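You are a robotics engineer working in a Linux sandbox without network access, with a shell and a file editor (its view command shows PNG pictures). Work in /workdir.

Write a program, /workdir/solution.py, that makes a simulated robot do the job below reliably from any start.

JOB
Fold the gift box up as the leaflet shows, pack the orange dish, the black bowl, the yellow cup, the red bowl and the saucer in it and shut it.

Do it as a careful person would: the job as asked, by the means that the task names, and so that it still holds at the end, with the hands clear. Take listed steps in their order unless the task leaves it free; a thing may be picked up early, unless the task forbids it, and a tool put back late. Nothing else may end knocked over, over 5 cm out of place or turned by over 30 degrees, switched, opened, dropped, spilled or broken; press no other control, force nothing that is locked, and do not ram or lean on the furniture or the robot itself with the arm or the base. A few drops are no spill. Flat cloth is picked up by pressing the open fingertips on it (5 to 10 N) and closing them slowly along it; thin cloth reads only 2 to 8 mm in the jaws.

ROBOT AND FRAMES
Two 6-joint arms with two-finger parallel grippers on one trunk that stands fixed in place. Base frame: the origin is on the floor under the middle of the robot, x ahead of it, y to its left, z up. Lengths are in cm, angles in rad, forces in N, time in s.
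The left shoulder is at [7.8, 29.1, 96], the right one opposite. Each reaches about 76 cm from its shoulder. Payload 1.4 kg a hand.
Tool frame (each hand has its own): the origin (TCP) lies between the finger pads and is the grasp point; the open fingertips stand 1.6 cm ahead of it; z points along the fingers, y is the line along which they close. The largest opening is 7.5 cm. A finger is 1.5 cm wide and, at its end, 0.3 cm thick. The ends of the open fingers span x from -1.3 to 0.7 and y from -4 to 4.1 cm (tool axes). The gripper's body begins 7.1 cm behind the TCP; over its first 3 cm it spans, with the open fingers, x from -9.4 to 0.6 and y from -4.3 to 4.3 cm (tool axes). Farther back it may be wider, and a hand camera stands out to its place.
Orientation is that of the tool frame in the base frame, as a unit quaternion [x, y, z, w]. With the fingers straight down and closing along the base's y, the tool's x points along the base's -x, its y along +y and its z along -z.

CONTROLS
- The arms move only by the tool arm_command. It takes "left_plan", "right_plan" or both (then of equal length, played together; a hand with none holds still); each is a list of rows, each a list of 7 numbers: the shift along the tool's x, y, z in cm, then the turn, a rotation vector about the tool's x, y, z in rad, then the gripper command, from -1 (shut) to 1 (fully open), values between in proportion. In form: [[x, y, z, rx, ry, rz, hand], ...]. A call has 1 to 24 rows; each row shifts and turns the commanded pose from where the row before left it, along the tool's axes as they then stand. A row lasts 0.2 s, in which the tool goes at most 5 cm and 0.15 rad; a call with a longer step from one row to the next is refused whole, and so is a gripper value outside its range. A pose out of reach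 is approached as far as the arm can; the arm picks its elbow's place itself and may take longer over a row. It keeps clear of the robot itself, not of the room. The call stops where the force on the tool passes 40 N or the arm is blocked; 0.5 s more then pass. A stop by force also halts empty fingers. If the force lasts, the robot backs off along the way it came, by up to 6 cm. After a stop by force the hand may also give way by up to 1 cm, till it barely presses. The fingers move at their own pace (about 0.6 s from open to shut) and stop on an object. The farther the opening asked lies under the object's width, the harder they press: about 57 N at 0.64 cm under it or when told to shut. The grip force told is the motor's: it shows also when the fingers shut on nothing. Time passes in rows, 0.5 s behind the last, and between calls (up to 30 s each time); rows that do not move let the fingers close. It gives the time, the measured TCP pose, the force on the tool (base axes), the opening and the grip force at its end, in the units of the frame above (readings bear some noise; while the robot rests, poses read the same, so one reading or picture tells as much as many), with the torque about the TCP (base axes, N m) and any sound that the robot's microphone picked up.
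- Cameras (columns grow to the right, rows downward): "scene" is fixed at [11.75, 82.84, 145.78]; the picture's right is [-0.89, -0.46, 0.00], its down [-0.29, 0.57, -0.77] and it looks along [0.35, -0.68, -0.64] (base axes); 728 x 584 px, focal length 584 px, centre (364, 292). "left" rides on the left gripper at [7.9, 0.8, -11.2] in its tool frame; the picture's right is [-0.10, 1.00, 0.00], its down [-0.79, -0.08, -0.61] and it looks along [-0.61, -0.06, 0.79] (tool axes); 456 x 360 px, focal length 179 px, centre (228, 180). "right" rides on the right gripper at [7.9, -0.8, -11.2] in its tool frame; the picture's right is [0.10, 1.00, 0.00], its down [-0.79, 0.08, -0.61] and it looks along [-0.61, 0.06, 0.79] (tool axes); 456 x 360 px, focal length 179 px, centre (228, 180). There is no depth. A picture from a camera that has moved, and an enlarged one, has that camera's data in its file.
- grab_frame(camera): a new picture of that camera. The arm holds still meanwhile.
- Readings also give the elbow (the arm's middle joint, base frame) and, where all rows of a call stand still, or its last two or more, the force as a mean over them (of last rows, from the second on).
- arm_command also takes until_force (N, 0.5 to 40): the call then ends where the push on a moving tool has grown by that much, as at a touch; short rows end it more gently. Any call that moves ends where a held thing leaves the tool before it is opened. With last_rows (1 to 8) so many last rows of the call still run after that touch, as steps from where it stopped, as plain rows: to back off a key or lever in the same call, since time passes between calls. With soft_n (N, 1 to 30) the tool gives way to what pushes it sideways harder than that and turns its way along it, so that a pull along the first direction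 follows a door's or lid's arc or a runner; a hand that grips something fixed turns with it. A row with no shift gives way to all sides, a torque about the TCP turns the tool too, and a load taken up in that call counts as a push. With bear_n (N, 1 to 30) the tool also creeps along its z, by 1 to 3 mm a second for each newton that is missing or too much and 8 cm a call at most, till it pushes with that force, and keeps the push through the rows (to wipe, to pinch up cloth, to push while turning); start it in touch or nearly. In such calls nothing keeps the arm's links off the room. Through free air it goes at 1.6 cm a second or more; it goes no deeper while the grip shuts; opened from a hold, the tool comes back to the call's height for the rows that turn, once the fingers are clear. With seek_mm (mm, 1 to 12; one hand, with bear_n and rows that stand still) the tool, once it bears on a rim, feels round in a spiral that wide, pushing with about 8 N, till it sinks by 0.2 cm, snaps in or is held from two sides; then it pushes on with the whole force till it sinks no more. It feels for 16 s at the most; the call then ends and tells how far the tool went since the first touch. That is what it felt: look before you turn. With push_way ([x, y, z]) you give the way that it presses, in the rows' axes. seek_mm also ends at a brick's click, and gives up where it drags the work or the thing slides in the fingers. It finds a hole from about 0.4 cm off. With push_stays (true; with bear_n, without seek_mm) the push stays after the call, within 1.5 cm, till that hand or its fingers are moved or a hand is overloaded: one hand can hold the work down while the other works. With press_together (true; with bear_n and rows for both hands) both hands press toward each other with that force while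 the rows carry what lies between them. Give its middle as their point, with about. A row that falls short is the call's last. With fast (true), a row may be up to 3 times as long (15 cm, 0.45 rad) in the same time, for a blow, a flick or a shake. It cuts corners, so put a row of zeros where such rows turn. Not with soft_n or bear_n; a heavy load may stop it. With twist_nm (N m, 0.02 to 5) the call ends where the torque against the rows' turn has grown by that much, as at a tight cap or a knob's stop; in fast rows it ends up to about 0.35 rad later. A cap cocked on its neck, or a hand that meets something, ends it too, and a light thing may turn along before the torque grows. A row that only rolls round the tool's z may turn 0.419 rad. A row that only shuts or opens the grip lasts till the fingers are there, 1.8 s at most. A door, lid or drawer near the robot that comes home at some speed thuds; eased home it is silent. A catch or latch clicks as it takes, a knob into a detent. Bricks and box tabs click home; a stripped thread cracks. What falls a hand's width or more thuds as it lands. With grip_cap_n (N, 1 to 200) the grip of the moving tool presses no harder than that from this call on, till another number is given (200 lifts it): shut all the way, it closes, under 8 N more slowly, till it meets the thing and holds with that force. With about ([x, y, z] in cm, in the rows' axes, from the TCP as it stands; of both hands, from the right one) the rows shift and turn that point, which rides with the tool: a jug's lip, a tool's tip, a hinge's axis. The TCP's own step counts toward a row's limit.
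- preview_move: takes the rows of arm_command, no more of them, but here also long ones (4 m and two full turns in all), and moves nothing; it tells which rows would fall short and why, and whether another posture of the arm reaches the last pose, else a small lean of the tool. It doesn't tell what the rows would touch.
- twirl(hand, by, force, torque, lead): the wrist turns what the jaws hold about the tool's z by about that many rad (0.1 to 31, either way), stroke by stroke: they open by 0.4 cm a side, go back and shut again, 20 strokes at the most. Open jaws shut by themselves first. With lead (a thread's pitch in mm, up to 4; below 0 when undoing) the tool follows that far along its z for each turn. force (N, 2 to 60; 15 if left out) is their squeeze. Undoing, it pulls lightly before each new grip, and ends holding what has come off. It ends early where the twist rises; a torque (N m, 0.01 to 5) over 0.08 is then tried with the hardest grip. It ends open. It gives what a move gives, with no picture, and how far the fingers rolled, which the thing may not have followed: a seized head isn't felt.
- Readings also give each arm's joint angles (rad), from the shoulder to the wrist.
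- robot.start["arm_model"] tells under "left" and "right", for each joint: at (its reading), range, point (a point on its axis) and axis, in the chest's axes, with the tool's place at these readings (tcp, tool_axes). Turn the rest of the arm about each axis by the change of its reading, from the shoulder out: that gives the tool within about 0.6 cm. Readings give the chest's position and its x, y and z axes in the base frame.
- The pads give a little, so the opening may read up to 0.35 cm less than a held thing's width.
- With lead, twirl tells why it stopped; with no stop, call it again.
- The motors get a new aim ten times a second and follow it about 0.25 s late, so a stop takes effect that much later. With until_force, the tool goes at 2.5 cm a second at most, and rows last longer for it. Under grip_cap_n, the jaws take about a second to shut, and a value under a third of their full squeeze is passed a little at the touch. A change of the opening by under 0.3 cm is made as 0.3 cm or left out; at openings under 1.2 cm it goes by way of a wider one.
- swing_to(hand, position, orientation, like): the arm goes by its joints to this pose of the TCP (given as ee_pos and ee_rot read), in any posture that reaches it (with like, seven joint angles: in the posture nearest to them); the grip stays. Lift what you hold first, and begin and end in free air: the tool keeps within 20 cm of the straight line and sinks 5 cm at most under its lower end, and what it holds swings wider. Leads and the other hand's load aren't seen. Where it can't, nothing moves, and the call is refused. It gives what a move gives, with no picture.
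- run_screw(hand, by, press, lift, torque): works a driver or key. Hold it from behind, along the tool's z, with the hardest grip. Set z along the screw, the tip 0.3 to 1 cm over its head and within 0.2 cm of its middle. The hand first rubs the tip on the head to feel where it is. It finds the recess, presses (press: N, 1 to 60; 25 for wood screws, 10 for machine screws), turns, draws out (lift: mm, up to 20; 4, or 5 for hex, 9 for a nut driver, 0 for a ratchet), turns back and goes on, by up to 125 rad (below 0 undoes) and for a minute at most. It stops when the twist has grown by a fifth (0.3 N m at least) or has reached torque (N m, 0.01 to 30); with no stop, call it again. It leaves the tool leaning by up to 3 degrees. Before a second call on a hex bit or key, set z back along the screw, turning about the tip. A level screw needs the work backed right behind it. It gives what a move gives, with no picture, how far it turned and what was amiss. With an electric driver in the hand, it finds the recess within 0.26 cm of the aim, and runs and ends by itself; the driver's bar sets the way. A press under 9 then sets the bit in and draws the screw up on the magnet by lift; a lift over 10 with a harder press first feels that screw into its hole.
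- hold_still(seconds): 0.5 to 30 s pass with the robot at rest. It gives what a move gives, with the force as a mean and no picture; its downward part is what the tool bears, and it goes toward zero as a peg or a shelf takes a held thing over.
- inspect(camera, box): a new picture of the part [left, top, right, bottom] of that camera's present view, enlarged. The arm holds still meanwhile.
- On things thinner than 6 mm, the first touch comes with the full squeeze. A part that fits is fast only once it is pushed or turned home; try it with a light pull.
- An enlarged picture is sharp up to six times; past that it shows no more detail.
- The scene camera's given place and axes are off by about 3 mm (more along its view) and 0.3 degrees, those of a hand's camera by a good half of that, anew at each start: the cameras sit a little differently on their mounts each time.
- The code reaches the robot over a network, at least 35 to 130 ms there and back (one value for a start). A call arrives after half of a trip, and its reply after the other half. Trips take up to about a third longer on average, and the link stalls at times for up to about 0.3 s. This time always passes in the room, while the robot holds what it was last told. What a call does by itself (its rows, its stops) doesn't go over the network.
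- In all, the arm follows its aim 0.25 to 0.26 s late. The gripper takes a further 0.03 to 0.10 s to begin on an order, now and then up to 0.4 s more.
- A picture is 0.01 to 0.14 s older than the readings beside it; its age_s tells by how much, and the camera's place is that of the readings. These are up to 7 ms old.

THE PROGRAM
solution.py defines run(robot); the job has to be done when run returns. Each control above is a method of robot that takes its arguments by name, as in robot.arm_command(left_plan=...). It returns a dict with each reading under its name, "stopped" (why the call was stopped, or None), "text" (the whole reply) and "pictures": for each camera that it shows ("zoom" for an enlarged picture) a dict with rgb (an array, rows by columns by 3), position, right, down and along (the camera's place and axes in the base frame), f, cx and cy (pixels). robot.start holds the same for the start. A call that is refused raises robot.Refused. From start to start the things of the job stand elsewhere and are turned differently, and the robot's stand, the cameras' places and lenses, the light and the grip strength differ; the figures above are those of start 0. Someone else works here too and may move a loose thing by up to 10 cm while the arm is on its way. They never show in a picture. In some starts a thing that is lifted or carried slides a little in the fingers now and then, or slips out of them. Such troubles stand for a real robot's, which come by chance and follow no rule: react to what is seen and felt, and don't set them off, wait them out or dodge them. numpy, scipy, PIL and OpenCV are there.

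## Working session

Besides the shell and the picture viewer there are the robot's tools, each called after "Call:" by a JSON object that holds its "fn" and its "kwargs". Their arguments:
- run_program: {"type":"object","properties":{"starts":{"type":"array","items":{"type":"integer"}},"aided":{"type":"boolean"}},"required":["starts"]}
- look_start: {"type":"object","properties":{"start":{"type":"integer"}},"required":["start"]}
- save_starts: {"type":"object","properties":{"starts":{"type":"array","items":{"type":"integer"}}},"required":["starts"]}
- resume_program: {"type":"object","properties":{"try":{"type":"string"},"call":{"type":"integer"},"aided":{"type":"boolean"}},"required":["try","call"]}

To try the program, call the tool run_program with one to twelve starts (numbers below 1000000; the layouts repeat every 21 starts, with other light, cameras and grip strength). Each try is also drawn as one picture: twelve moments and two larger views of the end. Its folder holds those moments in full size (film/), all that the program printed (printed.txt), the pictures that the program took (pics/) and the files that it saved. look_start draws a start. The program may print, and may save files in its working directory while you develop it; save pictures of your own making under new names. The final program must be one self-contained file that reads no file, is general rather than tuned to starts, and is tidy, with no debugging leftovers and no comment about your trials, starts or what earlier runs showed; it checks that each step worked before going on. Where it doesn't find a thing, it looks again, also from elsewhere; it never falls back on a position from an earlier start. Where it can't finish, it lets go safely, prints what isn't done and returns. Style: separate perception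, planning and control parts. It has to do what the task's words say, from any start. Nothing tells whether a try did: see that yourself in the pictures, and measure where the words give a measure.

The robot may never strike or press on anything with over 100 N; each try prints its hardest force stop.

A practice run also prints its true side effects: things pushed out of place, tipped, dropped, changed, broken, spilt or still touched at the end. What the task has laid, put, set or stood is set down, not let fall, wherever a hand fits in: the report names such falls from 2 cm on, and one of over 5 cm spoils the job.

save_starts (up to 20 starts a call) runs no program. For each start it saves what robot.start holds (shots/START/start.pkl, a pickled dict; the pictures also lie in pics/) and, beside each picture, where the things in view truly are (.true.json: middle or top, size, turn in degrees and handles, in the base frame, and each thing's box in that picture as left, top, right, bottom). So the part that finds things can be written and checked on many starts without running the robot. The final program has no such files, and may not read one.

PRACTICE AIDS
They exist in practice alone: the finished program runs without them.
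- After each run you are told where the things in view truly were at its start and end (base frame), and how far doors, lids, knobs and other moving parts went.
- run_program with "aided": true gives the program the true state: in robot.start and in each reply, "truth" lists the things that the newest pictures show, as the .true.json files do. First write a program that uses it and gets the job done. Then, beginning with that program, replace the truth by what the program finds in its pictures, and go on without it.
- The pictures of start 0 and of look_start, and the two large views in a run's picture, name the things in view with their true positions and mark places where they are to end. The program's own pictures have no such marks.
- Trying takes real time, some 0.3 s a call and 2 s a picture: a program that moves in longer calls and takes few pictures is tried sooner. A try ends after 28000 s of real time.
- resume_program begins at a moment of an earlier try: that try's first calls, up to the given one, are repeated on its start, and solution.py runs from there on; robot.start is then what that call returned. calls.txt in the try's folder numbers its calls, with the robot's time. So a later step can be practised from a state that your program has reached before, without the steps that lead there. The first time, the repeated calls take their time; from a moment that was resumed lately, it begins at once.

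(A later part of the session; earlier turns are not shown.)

```bash
cd /workdir && head -c 29500 src/d_plan.py
```

```text
# ======================================================================================
# Planning: the hand's poses for each operation
# ======================================================================================

NO_FORCE = np.zeros(3)
DOWN = axes(-UP, (-1, 0, 0))        # fingers down, camera toward the robot


class Goal:
    """Where a point of the tool is truly to be, and the force it is to exert there."""

    def __init__(self, point, rot, at=TIP, opening=None, force=NO_FORCE, moment=NO_FORCE):
        self.point, self.rot, self.at = np.asarray(point, float), rot, np.asarray(at, float)
        self.opening, self.force, self.moment = opening, np.asarray(force, float), np.asarray(moment, float)

    @property
    def tcp(self):
        return self.point - self.rot @ self.at

    def but(self, shift=NO_FORCE, **changes):
        values = {**vars(self), **changes}
        values["point"] = values["point"] + shift
        return Goal(**values)

    def backed(self, distance):
        return self.but(-distance * self.rot[:, 2])

    def toward(self, other, part):
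        """The goal a part of the way to another one."""
        start = self.tcp + self.rot @ other.at
        moment = self.moment + np.cross(self.point - start, self.force)
        return Goal(start + part * (other.point - start),
                    self.rot @ turn(part * rotvec_of(self.rot.T @ other.rot)), other.at,
                    other.opening, self.force + part * (other.force - self.force), moment + part * (other.moment - moment))


def unloaded(goal):
    return goal.but(force=NO_FORCE, moment=NO_FORCE)


class Section:
    """The cross-section of a crease at a place along it, with a hand that stands across it.

    The hand can be either way round (flip), lean along the crease and roll about it.
    """

    def __init__(self, box, name, along, flip, lean, roll=0.0):
        at, self.axis, self.out, self.up = box.hinge(name)
        self.name, self.rest, self.roll = name, box.angles[name], roll
        self.origin = at + along * self.axis
        self.length = INNER_WALL_DEPTH if name == "inner wall" else PANELS[name].length
        self.upright = turn(self.out * lean) @ axes(-self.up, flip * self.axis)
        self.outer = vec(0, np.sign(self.upright[:, 1] @ self.out), 0)
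        self.corner = 0.5 * abs(math.sin(lean))         # a leaning fingertip's corner is lower by this

    def spin(self, angle):
        return turn(self.axis * angle)

    def on_panel(self, angle, out, up=0.0):
        return self.origin + self.spin(angle) @ (out * self.out + up * self.up)

    def edge(self, angle):
        """The outer corner of the panel's free edge."""
        return self.on_panel(angle, self.length, -CARD / 2)

    def pinch(self, angle, foot, press, thrust, gap=0.0):
        """One fingertip on the card a foot inside the crease, the other at the panel's edge or a gap beyond it."""
        point = self.origin - foot * self.out + (CARD / 2 + self.corner) * self.up
        reach = self.edge(angle) + gap * self.out - point
        width = math.hypot(reach @ self.out, reach @ self.up)
        return Goal(point, self.spin(math.atan2(reach @ self.up, reach @ self.out)) @ self.upright,
                    TIP - self.outer * width / 2, width, -press * UP - thrust * self.out,
                    crease_moment(self.name, angle, self.rest) * self.axis)

    def fork(self, angle, bite, press=0.0, inner_gap=0.0, outer_gap=0.0):
        """The jaws astride the panel, holding it at an angle unless there are gaps."""
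        roll = max(0.0, angle - SQUARE)
        slant = angle - roll
        width = (bite * math.cos(slant) + CARD) / math.sin(slant)
        opening = min(width + inner_gap + outer_gap, FULL_OPENING)
        tip = self.edge(angle) + self.spin(roll) @ ((outer_gap - opening / 2) * self.out
                                                    + (self.corner - bite) * self.up)
        if inner_gap:
            return Goal(tip, self.spin(roll) @ self.upright, TIP, opening)
        moment = crease_moment(self.name, angle, self.rest) * self.axis + np.cross(tip - self.origin, press * UP)
        return Goal(tip, self.spin(roll) @ self.upright, TIP, max(0.0, width - 0.35), -press * UP, moment)

    def clamp(self, angle, foot, roll, press, thrust, gap=0.0):
        """One fingertip on the card a foot inside the crease, the other finger holding the panel over at an angle."""
        low, slant = CARD / 2 + 0.25 * math.sin(roll), angle - roll
        if slant < SQUARE:
            width = self.length * math.cos(slant) + CARD / 2 + foot * math.cos(roll) - low * math.sin(roll)
        else:
            width = (CARD / 2 + foot * math.sin(angle) + low * math.cos(angle)) / math.sin(slant)
        width = min(width + gap, FULL_OPENING)
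        point = self.origin - foot * self.out + (low + self.corner) * self.up
        moment = crease_moment(self.name, angle, self.rest) * self.axis
        return Goal(point, self.spin(roll) @ self.upright, TIP - self.outer * width / 2, width,
                    -press * UP - thrust * self.out, moment)

    def grip(self, angle, out, opening=0.0):
        """The jaws flat on the panel's faces, their tips that far out from the crease."""
        moment = 0.0 if opening else crease_moment(self.name, angle, self.rest)
        return Goal(self.on_panel(angle, out), self.spin(angle - SQUARE) @ self.upright, TIP, opening,
                    moment=moment * self.axis)


INNER_WALL_DEPTH = 4.88         # between the tabs
LEANS = np.arange(-40, 41, 10) * DEG


class Task:
    """Something for one hand to do, in one of several styles.

    goals() gives the hand's main poses and shapes() the box's at each of them, touched the panels
    that the fingers may meet, and support() the points that need the table under them.  The planner
    sets way, and holder if the other hand has to hold the box.
    """

    name, touched, hands = "box", [], tuple(HANDS)
    chain, RESULTS = (), ()     # creases that turn together; rows of their likely angles and spread afterwards, in degrees
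    holding = way = holder = taken = None
    tries = 14
    brush = 0.0         # how far the hand may push the card aside
    shifts = ()         # other places that the box takes meanwhile, in its own frame

    def __str__(self):
        return f"{type(self).__name__.lower()} the {self.name}"

    def shapes(self, box):
        return [box]

    def support(self, box, style):
        return [box.point((0, 0, 0))]

    def ready(self, goal, distance):
        """Where the hand waits before its first goal."""
        return unloaded(goal).but(distance * UP)

    def kind_of(self, style):
        """What styles have in common that would fail alike."""
        return str(style)

    def blindness(self, goal, points):
        """What it costs if points block the view that the hand's camera needs at a goal."""
        return 0.0

    def guesses(self, box, spread=0):
        """The shapes that the task may leave, each with its creases' spreads; with a spread, also the one it began with."""
        if not self.chain or (box.locked and self.chain == FRONT):
            return []
        rows = [*self.RESULTS] + [(*(box.angles[name] / DEG for name in self.chain), spread)] * (spread > 0)
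        return [(box.copy(**dict(zip(self.chain, vec(*row) * DEG))), dict.fromkeys(self.chain, row[-1] * DEG)) for row in rows]


class Hold(Task):
    """Presses the box onto the table with shut fingers."""

    opening, hover = 0.0, 1.0

    def __init__(self, spots, press):
        self.spots, self.press = spots, press

    def ready(self, goal, distance):
        return unloaded(goal).but(distance * UP, opening=self.opening)

    def styles(self, box):
        leans = [vec(0, 0, 0)] + [rz(a) @ vec(22 * DEG, 0, 0) for a in np.arange(8) * 45 * DEG]
        lying = card_points(box.placed(0, 0, 0))
        lying = cKDTree(lying[lying[:, 2] < TABLE + 0.4, :2])
        spots = [spot for spot in self.spots if lying.query(spot)[0] < 0.9]
        return itertools.product(spots, leans, np.arange(6) * 60 * DEG)

    def awkwardness(self, style):
        return 0.5 * np.linalg.norm(style[1])

    def support(self, box, style):
        return [box.point((*style[0], 0))]

    def goals(self, box, style):
        spot, lean, spin = style
        rot = box.rot @ turn(lean) @ axes(-UP, rz(spin)[:, 0])
        return [Goal(box.point((*spot, CARD)), rot, TIP, 0.0, -self.press * UP)]


class Steady(Hold):
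    """Keeps the box from sliding and tipping, with the front wall between the jaws."""

    touched = ["front wall", "wall top", "inner wall", "near front ear", "far front ear"]
    opening, hover = 2.6, 0.0

    def __init__(self, press=8.0):
        super().__init__([(x, -8.33) for x in (-4, 0, 4)], press)

    def styles(self, box):
        return itertools.product(self.spots, [vec(0, lean, 0) for lean in LEANS], (0, math.pi))

    def goals(self, box, style):
        spot, lean, spin = style
        rot = box.rot @ turn(lean) @ axes(-UP, rz(spin)[:, 0])
        return [Goal(box.point((*spot, 3.4)), rot, TIP, 0.0, -self.press * UP)]


class Drag(Hold):
    """Slides and turns the blank along a path of places: one hand presses on its front part, the other on the lid."""

    holding = Hold([(0, 18), (-4, 27), (4, 27)], 9.0)
    path, tries = None, 50

    def __init__(self):
        super().__init__([(0, -12), (-4, -4), (4, -4), (0, 2)], 9.0)


class Slide(Steady):
    """Does the same for the box, holding it by the finished front wall."""

    path, tries = None, 50

    def __init__(self):
        super().__init__(3.0)


class Fold(Task):
    """Takes a panel to a peak angle."""

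    def __init__(self, name, peak):
        self.name, self.peak = name, peak
        self.panel = panel = PANELS[name]
        rim = (panel.outline - panel.hinge[:2]) @ np.column_stack([panel.outward[:2], panel.axis[:2]])
        edge = rim[rim[:, 0] > rim[:, 0].max() - 0.01, 1]
        self.places = (-1.5, 0, 1.5) if name == "inner wall" else np.linspace(edge.min() + 2.5, edge.max() - 2.5, 3)

    def section(self, box, style):
        return Section(box, self.name, *style)

    def angles(self, box):
        return np.linspace(box.fold(self.name), self.peak, 4)

    def shapes(self, box):
        return [box.folded(self.name, angle) for angle in self.angles(box)]

    @property
    def kept(self):
        return kept_angle(min(self.peak, SIDE_LIMIT) if self.name.endswith("side") else self.peak)

    def outcome(self, box):
        return box.folded(self.name, max(box.fold(self.name), self.kept))

    @property
    def touched(self):
        return creases_of(self.name)

    def styles(self, box):
        return itertools.product(self.places, (1, -1), LEANS)

    def awkwardness(self, style):
        return abs(style[2]) + 0.02 * abs(style[0])


class Prise(Fold):
    """Lifts a panel off the table: one fingertip presses inside the crease, the other on the edge, and the hand rolls."""

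    FOOT, GAP, ROLL = 1.0, 0.8, 46 * DEG

    def __init__(self, name, box):
        """The fingers need more force at a panel that points away from the robot."""
        super().__init__(name, box.fold(name) + self.ROLL)
        away = box.hinge(name)[2][0] > 0.6
        self.press, self.thrust, self.squeeze, self.share = (22.0, 4.5, 13.0, 0.36) if away else (20.0, 2.5, 11.0, 0.2)

    def styles(self, box):
        return itertools.product(self.places, (1, -1), LEANS[2:-2], self.ROLL - vec(0, 6, 12, 18) * DEG)

    def awkwardness(self, style):
        return 3 * abs(style[2]) + 0.02 * abs(style[0]) + 7 * (self.ROLL - style[3])

    def support(self, box, style):
        crease = self.section(box, style)
        return [crease.origin, crease.edge(0) + crease.out]

    def angles(self, box):
        return [box.fold(self.name), self.peak]

    def outcome(self, box):
        return box.copy(**{self.name: box.angles[self.name] + 18 * DEG})

    def goals(self, box, style):
        crease = self.section(box, style)
        return [self.landing(crease, self.GAP), crease.pinch(crease.rest + crease.roll, self.FOOT, self.press, self.thrust)]

    def landing(self, crease, gap):
        """Both fingertips pressed down; the outer one bears a share of it, on the table a gap away from the edge."""
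        goal = crease.pinch(crease.rest, self.FOOT, self.press, 0.0 if gap else self.thrust, gap)
        return goal.but(moment=-self.share * self.press * goal.opening * crease.axis)


class Bend(Fold):
    """Folds a raised panel with one hand: the jaws close astride its edge and roll about the crease."""

    PRESS = 8.0

    def support(self, box, style):
        crease = self.section(box, style)
        return [crease.origin + k * crease.axis for k in (-2, 2)]

    def bite(self, crease):
        return float(np.clip((crease.edge(crease.rest) - crease.origin) @ crease.up - 0.2, 1.3, 2.6))

    def angles(self, box):
        return [max(box.fold(self.name), 20 * DEG), min(SQUARE, self.peak), self.peak]

    def goals(self, box, style):
        crease = self.section(box, style)
        first, *others = self.angles(box)
        return [crease.fork(first, self.bite(crease), 0, 0.7, 0.7)] + [
            crease.fork(angle, self.bite(crease), self.PRESS) for angle in others]


class Flatten(Fold):
    """Folds an upright panel far over, so that it stays upright: one fingertip presses inside it, and the jaws close."""

    PRESS, THRUST = 18.0, 3.5

    def styles(self, box):
        return itertools.product(self.places, (1, -1), LEANS[1:-1], vec(28, 36, 45) * DEG)

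    def awkwardness(self, style):
        return abs(style[2]) + 0.02 * abs(style[0]) + 2 * (45 * DEG - style[3])

    def support(self, box, style):
        crease = self.section(box, style)
        return [crease.origin, crease.origin - self.foot(crease) * crease.out]

    def foot(self, crease):
        """As far in as the jaws open, and as lets the outer fingertip stay on the panel."""
        return min(FULL_OPENING - 0.75 - crease.length * math.cos(crease.rest - 6 * DEG),
                   ((crease.length - 0.6) * math.sin(self.peak - crease.roll) - 0.25) / math.sin(crease.roll))

    def goal(self, crease, foot, angle, gap=0.0):
        roll = float(np.interp(angle / DEG, (65, 115), (6 * DEG, crease.roll)))
        thrust = self.THRUST * crease_moment(self.name, angle, crease.rest) / self.panel.strength
        return crease.clamp(angle, foot, roll, self.PRESS, thrust, gap)

    def stroke(self, crease, foot):
        """Goals up to the peak, as far apart as the jaws' least step."""
        goals = [self.goal(crease, foot, self.peak)]
        for angle in steps(self.peak, crease.rest, DEG):
            goal = self.goal(crease, foot, angle)
            if goal.opening > goals[-1].opening + 0.31:
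                goals.append(goal)
        return goals[::-1]

    def goals(self, box, style):
        crease = self.section(box, style)
        foot, (first, *others) = self.foot(crease), self.angles(box)
        return [self.goal(crease, foot, first, 0.6)] + [self.goal(crease, foot, angle) for angle in others]


class Swing(Fold):
    """Folds an ear: the jaws take it from above and turn about its upright crease."""

    OUT, BITE, AHEAD = 4.2, 1.6, 22 * DEG
    PUSH = 2.5          # inward, since a side that is pushed outward loses some of its fold
    holding = Hold([(-4, -4), (4, -4), (-4, 4), (4, 4), (0, 17), (0, 25), (-5, -12.3), (0, -12.3), (5, -12.3)], 14.0)

    def styles(self, box):
        upward = np.sign(box.hinge(self.name)[1][2])
        return itertools.product([upward * (2.27 - self.BITE)], (1, -1), upward * SQUARE + LEANS[2:-2])

    def awkwardness(self, style):
        return abs(abs(style[2]) - SQUARE)

    def goals(self, box, style):
        return [self.astride(self.section(box, style), 3.2)] + [
            self.turning(box, style, angle).but(opening=0.3) for angle in self.angles(box)[1:]]

    def turning(self, box, style, angle):
        """The ear held at an angle, with its side upright."""
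        side = self.panel.parent
        goal = self.section(box.folded(side, SQUARE), style).grip(angle, self.OUT)
        return goal.but(force=-self.PUSH * box.hinge(side)[2])

    def astride(self, crease, opening):
        """The jaws start a little ahead in their turn, as the wrist's range is short."""
        goal = crease.grip(crease.rest, self.OUT, opening)
        return goal.but(rot=crease.spin(self.AHEAD) @ goal.rot)


def with_front(box, *degrees):
    return box.copy(**dict(zip(FRONT, vec(*degrees) * DEG)))


class Roll(Fold):
    """Works on the three panels that are rolled into the front wall."""

    touched, chain = Steady.touched, FRONT

    def __init__(self, peak=math.pi):
        super().__init__("inner wall", peak)

    def styles(self, box):
        return itertools.product(self.places, (1, -1), LEANS[2:-2])

    def support(self, box, style):
        return [box.point((x, -8, 0)) for x in (-4, 4)]

    def rest(self, box):
        return [box.angles[name] / DEG for name in FRONT]


class Raise(Roll):
    """Pushes the front wall up, with a fingertip at the edge of the inner wall."""

    holding = Hold([(x, y) for x in (-3.5, 0, 3.5) for y in (0, 4)], 18.0)
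    OUT, ROLL = 2.4, -25 * DEG
    RESULTS = [(50, 5, 22, 6)]

    def __init__(self):
        super().__init__(130 * DEG)

    def stages(self, box):
        """Rows of the front wall's, wall top's and inner wall's angles, and the push inward and downward."""
        return [(*self.rest(box), 2, 0), (4, 6, 26, 3, -3), (20, 9, 34, 3, -2.5), (90, 8, 36, 3, 1)]

    def outcome(self, box):
        return with_front(box, *self.RESULTS[0])

    def stage(self, box, angle):
        """The stage at which the inner wall has an angle to the table."""
        rows = np.array(self.stages(box))
        return [np.interp(angle / DEG, np.maximum.accumulate(rows[:, :3].sum(1)), column) for column in rows.T]

    def shape(self, box, angle):
        return with_front(box, *self.stage(box, angle)[:3])

    def angles(self, box):
        return np.linspace(sum(self.rest(box)) * DEG, self.peak, 4)

    def shapes(self, box):
        return [self.shape(box, angle) for angle in self.angles(box)]

    def goal(self, box, style, angle):
        wall = Section(box, "front wall", *style)
        corner = self.shape(box, angle).hinge("inner wall")[0] + style[0] * wall.axis
        finger = wall.spin(max(angle, SQUARE + self.ROLL))
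        tip = corner + wall.spin(angle) @ wall.out * INNER_WALL_DEPTH - finger @ wall.out * (INNER_WALL_DEPTH - self.OUT)
        tip += finger @ wall.out * max(0.0, TABLE + 0.3 - tip[2]) / math.cos(self.ROLL) + wall.corner * UP
        tip += CARD * wall.out - finger @ UP * CARD / 2
        inward, down = self.stage(box, angle)[3:]
        return Goal(tip, wall.spin(self.ROLL) @ wall.upright, TIP, 0.0, -inward * wall.out - down * UP)

    def goals(self, box, style):
        first, *others = [self.goal(box, style, angle) for angle in self.angles(box)]
        return [first.but(box.rot @ vec(0, -1.5, 0))] + others


class Break(Roll):
    """Folds the narrow wall top, which wouldn't give before the inner wall does, in jaws that reach beyond its crease."""

    holding = Hold([(0, 5), (0, 11), (-4, 17), (4, 17), (0, 24)], 14.0)
    TILT, FRONT = 130 * DEG, 25 * DEG       # of the jaws and of the front wall to the table, in the end
    DEPTH, MOMENT = 0.9, 35.0
    RESULTS = (32, 54, 12, 6), (45, 4, 22, 6)

    def outcome(self, box):
        return with_front(box, *self.RESULTS[0])

    def stages(self, box):
        """Pairs of the jaws' and the front wall's angles."""
        front = box.fold("front wall")
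        tilt = front + box.fold("inner wall")
        return [(tilt, front)] + [(tilt, self.FRONT) for tilt in np.linspace(tilt + 10 * DEG, self.TILT, 3)]

    def shape(self, box, tilt, front):
        return box.copy(**{"front wall": front, "wall top": tilt - front - box.angles["inner wall"]})

    def shapes(self, box):
        return [self.shape(box, *stage) for stage in self.stages(box)]

    def front_at(self, box, point):
        """The front wall's angle when the inner fingertip is at a point."""
        at, _, out, up = box.hinge("front wall")
        return math.atan2((point - at) @ up, (point - at) @ out) - 2 * DEG

    def goal(self, box, style, tilt, front, moment=MOMENT):
        """The inner fingertip under the crease, the jaws at an angle to the front wall, which they hold back."""
        crease = Section(self.shape(box, tilt, front), "wall top", *style)
        depth = np.interp((tilt - front) / DEG, (50, 80), (self.DEPTH, 0.15))
        return Goal(crease.origin + CARD / 2 * crease.up - depth * crease.out + crease.corner * UP,
                    crease.spin(tilt - front - SQUARE) @ crease.upright, TIP - crease.outer * 0.3, 0.0,
                    -moment / 5.1 * crease.up, moment * crease.axis)

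    def astride(self, box, style, opening):
        goal = self.goal(box, style, *self.stages(box)[0], 0.0)
        return goal.but(at=TIP + 1.7 * (goal.at - TIP), opening=opening)

    def goals(self, box, style):
        return [self.astride(box, style, 2.4)] + [self.goal(box, style, *stage) for stage in self.stages(box)[1:]]

    def ready(self, goal, distance):
        return goal.backed(distance).but(opening=4.4)


class Tuck(Roll):
    """Rolls the inner wall over the ears, then pinches both walls till the tabs are home.

    The outer finger brings the front wall nearly upright before the inner one presses the inner
    wall down, which would otherwise drag the ears along and land on them.
    """

    holding = Hold([(0, 4), (-3.5, 4), (3.5, 4), (0, 11), (0, 17)], 16.0)
    OUT = 2.9
    MARKS, PAST_EARS = (3, 5, 5.5, 6, 7), 6            # stages at which the hand has to catch up
    RESULTS = (90, 78, 101, 3), (52, 50, 55, 8)        # tucked in, or sprung back

    def stage(self, box, stage):
        """The three panels' angles, the hand's roll, the outer finger's gap and its share of the
        load, and the push inward and downward."""
        front, top, inner = self.rest(box)
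        rows = np.array([(front, top, inner, -35, 2.5, 0, 1, 0),
                         (max(55, front + 3), top + 10, inner + 7, -48, 1.5, 0, 2, 0.7),
                         (max(60, front + 3), top + 12, inner + 8, -48, 0, 0.5, 3, 1),
                         (75, top + 4, inner + 3, -46, 0, 1, 4, 1),
                         (76, 68, 27 + inner / 2, -28, 0.3, 0.2, 1, 5),
                         (79, 64, 58, -18, 0.3, 0, 0.5, 8),
                         (88, 76, 70, -8, 0.1, 0, 1, 8),
                         (90, 85, 95, 0, 0, 0, 0, 7)])
        return [np.interp(stage, range(len(rows)), column) for column in rows.T]

    def shapes(self, box):
        return [with_front(box, *self.stage(box, stage)[:3]) for stage in (0, 2, 3, 5, 7)]

    def goal(self, box, style, stage):
        front, top, inner, roll, gap, share, inward, down = self.stage(box, stage)
        wall, crease = Section(box, "front wall", *style), Section(with_front(box, front, top, inner), "inner wall", *style)
        tip = crease.on_panel(crease.rest, self.OUT, -CARD / 2) + wall.corner * UP
        rot, face = wall.spin(roll * DEG) @ wall.upright, -wall.spin(front * DEG) @ wall.up
        width = min(((wall.origin - tip) @ face + CARD / 2) / (rot @ wall.outer @ face) + gap, FULL_OPENING)
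        return Goal(tip + share * width * rot @ wall.outer, rot, TIP + (share - 0.5) * width * wall.outer, width,
                    -inward * wall.out - down * UP)

    def goals(self, box, style):
        first, *others = [self.goal(box, style, stage) for stage in (0, 2, 3, 5, 7)]
        return [first.but(box.rot @ vec(0, -1.5, 0))] + others

    def outcome(self, box):
        return with_front(box, 90, 74, 105)

    def pinch(self, box, style, height, width, press):
        """The inner fingertip at a height, a width away from the front wall's face."""
        goal = self.goal(box, style, self.MARKS[-1])
        point = box.point((box.local(goal.point)[0], width - 8.82, height + 0.5 * abs(math.sin(style[2]))))
        return Goal(point, goal.rot, TIP + np.sign(goal.at - TIP) * width / 2, width, -press * UP)


class Pinch(Tuck):
    """Presses the inner wall, which has stuck short of its slots, against the front wall once more."""

    holding = None

    def shapes(self, box):
        return [box]

    def outcome(self, box):
        return Seat().outcome(box)

    def goals(self, box, style):
        return [self.pinch(box, style, 3.5, 3.2, 0).but(box.rot @ vec(0, -0.7, 0))]


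class Seat(Roll):
    """Presses on the top of the front wall till the tabs are right home."""

    HEIGHT, RESULTS = 5.4, Tuck.RESULTS

    def styles(self, box):
        return itertools.product((-3, 0, 3), (1, -1), LEANS[2:-2])

    def support(self, box, style):
        return [box.point((style[0], -8, 0))]

    def shapes(self, box):
        return [box]

    def outcome(self, box):
        box = with_front(box, 90, 90, 90)
        box.locked = True
        return box

    def goals(self, box, style):
        along, flip, lean = style
        return [Goal(box.point((along, -8.15, self.HEIGHT)), box.rot @ ry(lean) @ axes(-UP, (0, flip, 0)),
                     TIP, 0.0, -20 * UP)]


class Lift(Fold):
    """Begins to fold the back wall up, lifting the lid by its flap."""

    holding = Steady()
    touched, chain, RESULTS = ["flap"], LID, [(12, 5, 6)]
    OUT, FLEX = 2.0, 4 * DEG
    PULL = 3.5          # keeps the lid's own crease straight

    def __init__(self, peak=46 * DEG):
        super().__init__("back wall", peak)

    def styles(self, box):
        return itertools.product((-3, 0, 3), (1, -1), LEANS)

    def outcome(self, box):
        return box.copy(**{"back wall": 13 * DEG, "lid": 5 * DEG})

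    def shape(self, box, angle):
        flex = self.FLEX * min(1.0, (angle - box.fold("back wall")) / (13 * DEG))
        return box.copy(**{"back wall": angle, "lid": box.fold("lid") + flex})

    def shapes(self, box):
        return [self.shape(box, angle) for angle in self.angles(box)]

    def goal(self, box, style, angle, opening=0.0):
        flap = Section(self.shape(box, angle), "flap", *style)
        goal = flap.grip(flap.rest, self.OUT, opening)
        return goal if opening else goal.but(force=1.2 * flap.up + self.PULL * flap.out)

    def goals(self, box, style):
        first, *others = self.angles(box)
        return [self.goal(box, style, first, 2.4)] + [self.goal(box, style, angle) for angle in others]

    def ready(self, goal, distance):
        return unloaded(goal).backed(distance)


class Push(Fold):
    """Pushes the lifted lid up with shut fingers, which folds the back wall."""

    holding = Steady()
    touched, chain, RESULTS = ["lid", "flap"], LID, [(46, 8, 7)]

    def __init__(self, peak=100 * DEG):
        super().__init__("lid", peak)

    def styles(self, box):
        return itertools.product((-3, 0, 3), (1, -1), LEANS[1:-1], vec(-33, -45) * DEG)

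    def rest(self, box):
        """The lid's angle to the table."""
        return box.fold("back wall") + box.fold("lid")

    def outcome(self, box):
        return box.copy(**{"back wall": 46 * DEG, "lid": 8 * DEG})

    def shape(self, box, angle):
        back = min(SQUARE, box.fold("back wall") + 0.85 * (angle - self.rest(box)))
        return box.copy(**{"back wall": back, "lid": angle - back})

    def angles(self, box):
        return np.linspace(self.rest(box), self.peak, 3)

    def shapes(self, box):
        return [self.shape(box, angle) for angle in self.angles(box)]

    def goal(self, box, style, angle):
        """The fingers' side against the lid's end at first, their tips on its face later."""
        wall = Section(box, "back wall", *style)
        corner = self.shape(box, angle).hinge("flap")[0] + style[0] * wall.axis
        finger = wall.spin(max(angle, SQUARE + wall.roll))
        bite = np.interp(angle / DEG, (120, 150), (3.2, 5.5))
        return Goal(corner - finger @ (bite * wall.out + (CARD + wall.corner) * UP), wall.spin(wall.roll) @ wall.upright,
                    TIP, 0.0, 1.5 * wall.spin(angle)[:, 2])

    def goals(self, box, style):
        first, *others = [self.goal(box, style, angle) for angle in self.angles(box)]
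        return [first.but(-unit(first.force))] + others

    def ready(self, goal, distance):
        return unloaded(goal).backed(distance)


class Shoehorn(Steady):
    """Holds the front wall and leans away from the lid, so that the flap lands on the inner finger.

    As the hand rolls up again, that finger guides the flap in behind the wall.
    """

    touched = Steady.touched + ["flap"]
    WIDE, STEEP = 48 * DEG, 24 * DEG

    def styles(self, box):
        return itertools.product([(x, -8.33) for x in (-3.5, 0, 3.5)], [vec(0, lean, 0) for lean in LEANS[2:-2]],
                                 (0, math.pi))

    def snug(self, lean):
        """The opening at which the inner finger lies on the wall's top."""
        return 0.98 * math.cos(lean) + 1.9 * math.sin(lean)

    def leaning(self, box, style, lean, slack=0.0, press=0.0):
        """The outer fingertip stays on the wall's face."""
        upright, opening = super().goals(box, style)[0].rot, self.snug(lean) + slack
        outer = vec(0, -np.sign(upright[:, 1] @ box.rot[:, 1]), 0)
        return Goal(box.point((style[0][0], -8.82, 3.45)), turn(box.rot[:, 0] *
```

```bash
cd /workdir && tail -c +29400 src/d_plan.py
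```

```text
 @ box.rot[:, 1]), 0)
        return Goal(box.point((style[0][0], -8.82, 3.45)), turn(box.rot[:, 0] * lean) @ upright,
                    TIP + outer * opening / 2, opening, -press * UP)

    def goals(self, box, style):
        wide, steep = (self.leaning(box, style, lean) for lean in (self.WIDE, self.STEEP))
        return 3 * super().goals(box, style) + [wide, wide, steep, wide.backed(4)]


class Shut(Push):
    """Pushes the raised lid over and down."""

    holding = Shoehorn()
    UPRIGHT = 118 * DEG         # up to here the lid would tip the box if that weren't held fast
    LANDED, GUIDED = 157 * DEG, 170 * DEG
    RESULTS = (90, 90, 2), (80, 75, 8), (60, 40, 10)

    def __init__(self):
        super().__init__(math.pi)

    def outcome(self, box):
        return box.copy(**{"back wall": SQUARE, "lid": SQUARE, "flap": SQUARE})

    def angles(self, box):
        first = self.rest(box)
        return [first, max(first, 95 * DEG), max(first, self.UPRIGHT), 138 * DEG, self.LANDED, 166 * DEG, self.peak]


class Press(Hold):
    """Presses a lid home that has sprung up a little."""

    name, touched, chain, RESULTS = "lid", ["lid", "flap"], LID, Shut.RESULTS

    def __init__(self):
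        super().__init__([(x, -4) for x in (-3, 0, 3)], 12.0)

    def outcome(self, box):
        return Shut().outcome(box)

    def shapes(self, box):
        return [self.outcome(box)]

    def goals(self, box, style):
        return [super().goals(box, style)[0].but(5.1 * UP)]


class Grasp(Task):
    """Has the jaws round a dish that stands at one of some spots, given in the box frame.

    The hand leans toward a heading, about the line along which it closes.
    """

    BITE = 1.1          # of the fingertips beyond the rim
    LOOKS = True        # whether the hand's camera has to see the dish
    IN_SIGHT = 0.6      # how well it should see it between the open jaws

    def __init__(self, name, spots, spare):
        self.name, self.dish, self.spots = name, DISHES[name], spots
        self.width = 2 * self.dish.radius
        self.opening = min(FULL_OPENING, self.width + spare)

    def styles(self, box):
        return itertools.product(self.spots, np.arange(24) * 15 * DEG, vec(-8, 0, 12, 24, 32, 40) * DEG)

    def grip(self, style):
        """What can't change while the dish is held."""
        return style[2]

    def awkwardness(self, style):
        return abs(style[2])

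    def kind_of(self, style):
        return round(style[1] / (45 * DEG)) % 8, round(style[2] / (25 * DEG))

    def trust(self, lean):
        """The weight of that last sighting: a leaning hand's camera sees the dish edge on."""
        return 1.0 if lean < 18 * DEG else 0.4

    def blindness(self, goal, points):
        parts, dish = np.linspace(0, 0.9, 16), goal.point
        eyes = np.array([goal.backed(back).tcp + goal.rot @ CAMERA_PLACE for back in (0, 3, 6)])
        gaps = cKDTree(points).query(eyes[:, None] + parts[:, None] * (dish - eyes[:, None]))[0] if len(points) else math.inf
        return 4.0 * (self.LOOKS and np.any(gaps < 0.6 + 1.6 * parts))

    def goal(self, centre, heading, lean):
        """The pads at the rim of a dish whose foot is at a point of the base frame."""
        return Goal(centre + (self.dish.height - 0.1) * UP, rz(heading) @ ry(-lean) @ DOWN,
                    TIP - self.BITE * vec(0.3, 0, 1), self.opening)

    def goals(self, box, style):
        goal = self.goal(box.point(style[0]), box.yaw + style[1], *style[2:])
        return [goal, goal.but(7 * UP)]


class Nip(Grasp):
    """Has the jaws astride the wall of a dish, which lets the hand lean farther."""

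    IN_SIGHT = 0.2

    def __init__(self, name, spots, leans):
        super().__init__(name, spots, 0.0)
        self.width, self.opening, self.leans = 0.3, 1.9, leans

    def styles(self, box):
        return itertools.product(self.spots, np.arange(24) * 15 * DEG, self.leans, (1, -1))

    def grip(self, style):
        return style[3]

    def trust(self, lean):
        return 1.0

    def goal(self, centre, heading, lean, flip):
        rim = centre + rz(heading) @ vec(0.15 - self.dish.radius, 0, self.dish.height)
        bite = (self.dish.height - 0.15 - (self.opening / 2 + 0.25) * math.sin(48 * DEG)) / math.cos(48 * DEG)
        return Goal(rim, rz(heading) @ ry(-lean) @ axes(-UP, (0, flip, 0)), TIP - bite * UP, self.opening)


class Park(Grasp):
    """Puts a dish, which is taken in a way that the planner sets, somewhere else on the table."""

    LOOKS = False

    def __init__(self, name, spots):
        super().__init__(name, spots, 1.5)

    def taking(self, box, centre):
        return Grasp(self.name, [box.local(centre)], 2.6)


class Draw(Nip):
    """Brings a far dish nearer, holding it by its wall."""

    LOOKS = False

    def __init__(self, name, spots):
        super().__init__(name, spots, [DISHES[name].flare])

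    def taking(self, box, centre):
        return Nip(self.name, [box.local(centre)], vec(40, 48, 56) * DEG)


class Pack(Park):
    """Puts a dish in a free corner of the box, or the last one in the middle."""

    MIDDLE, HALF = vec(0, 0.5), vec(6.3, 7.0)       # of the floor that the wings and the flap leave free
    LAST = list(DISHES)[-1]
    brush = 0.4

    def __init__(self, name, box):
        radius = DISHES[name].radius
        corner = unit(self.HALF - radius) * (radius + DISHES[self.LAST].radius + 0.8)
        slots = [corner * (x, y) for x in (-1, 1) for y in (-1, 1)] + [vec(0, 0)] * (name == self.LAST)
        self.dish = DISHES[name]
        spots = sorted((self.eased(self.MIDDLE + slot, box) for slot in slots), key=lambda row: -row[0])
        Grasp.__init__(self, name, [spot for gap, spot in spots if gap > min(0.1, spots[0][0] - 0.1)], 0.7)

    def gaps(self, spots, box):
        """How clear of the other dishes and of the floor's rim the dish is at some spots."""
        gaps = np.minimum((self.HALF + 0.6 - np.abs(spots[:, :2] - self.MIDDLE)).min(1) - self.dish.radius, 0.6)
        for name, centre in box.contents.items():
            gaps = np.minimum(gaps, np.linalg.norm(spots - centre, axis=1) - self.dish.radius - DISHES[name].radius)
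        return gaps

    def eased(self, slot, box):
        """The best gap and its spot, at or near a slot."""
        spots = level_grid(vec(*slot, CARD), (1.6, 1.61), 0.2).reshape(-1, 3)
        gaps = self.gaps(spots, box)
        best = np.argmax(gaps - 0.2 * np.linalg.norm(spots[:, :2] - slot, axis=1))
        return gaps[best], spots[best]

    def outcome(self, box):
        box = box.copy()
        box.contents[self.name] = min(self.spots, key=lambda spot: (spot[1], spot[0]))
        return box


class Nudge(Hold):
    """Draws a packed dish out of the lid's way, with the shut fingertips inside it."""

    brush = 0.4

    def __init__(self, name, box):
        start, radius, others = box.contents[name], DISHES[name].radius, box.without(name)
        super().__init__([tuple(start[:2])], 0.0)
        spots = level_grid(vec(*Pack.MIDDLE, CARD), Pack.HALF - radius, 0.2).reshape(-1, 3)
        merit = Pack(name, others).gaps(spots, others) - 0.3 * np.linalg.norm(spots - start, axis=1)
        self.name, self.spot = name, spots[merit.argmax()]
        self.stroke = self.spot - start + unit(self.spot - start) * (radius - 1.3)

    def shapes(self, box):
        return [box.without(self.name)]

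    def outcome(self, box):
        box = box.copy()
        box.contents[self.name] = self.spot
        return box

    def goals(self, box, style):
        within = super().goals(box, style)[0].but(UP)
        return [within, within.but(box.rot @ self.stroke), within.but(7 * UP)]


def next_task(box, attempts):
    """What the leaflet and the packing ask for next; None when the box is shut."""
    angle = {name: value / DEG for name, value in box.angles.items()}
    ears = [f"{side} {end} ear" for end in ("front", "back") for side in ("near", "far")]

    def erect(name, least, peak):
        """A panel that keeps springing back too far is folded farther each time, and less is asked of it."""
        if angle[name] < 13:
            return Prise(name, box)
        if angle[name] < 48:
            return Bend(name, 112 * DEG)
        again = min(attempts[f"flatten the {name}"], 4)
        return Flatten(name, min(peak + 3 * again, 174) * DEG) if angle[name] < least - 2 * again else None

    def steps_in_order():
        if not box.locked:
            rolled = box.fold("inner wall") / DEG
            if angle["front wall"] < 30 and rolled < 45:
                yield erect("near side", 0, 0)
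                if rolled < 9:
                    yield Prise("inner wall", box)
                least = 83 if max(angle[ear] for ear in ears) < 40 else 70
                yield from (erect(side, least, 162) for side in ("far side", "near side"))
                yield from (Swing(ear, 148 * DEG) for ear in ears
                            if angle[ear] < 84 - 3 * attempts[f"swing the {ear}"])
                yield Raise()
            if rolled < 140:
                yield Break() if rolled < 45 else Tuck()
            yield Pinch() if attempts[str(Pinch())] < attempts[str(Seat())] else Seat()
        if angle["wall top"] < 85:
            yield Seat()
        lid = angle["back wall"] + angle["lid"]
        if lid < 8:
            yield from (erect(wing, 90, 168) for wing in ("near wing", "far wing"))
            yield erect("flap", 68, 132)
        if lid < 30:
            yield Lift() if lid < 8 or angle["back wall"] < 9 - 2 * attempts[str(Lift())] else Push()
        yield from (Pack(name, box) for name in DISHES if name not in box.contents)
        if lid < 90:
            yield from (Nudge(name, box) for name in box.in_lids_way() if attempts[f"nudge the {name}"] < 3)
        if lid < 175 - attempts[str(Press())]:
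            yield Shut() if lid < 150 else Press()

    return next(filter(None, steps_in_order()), None)
```

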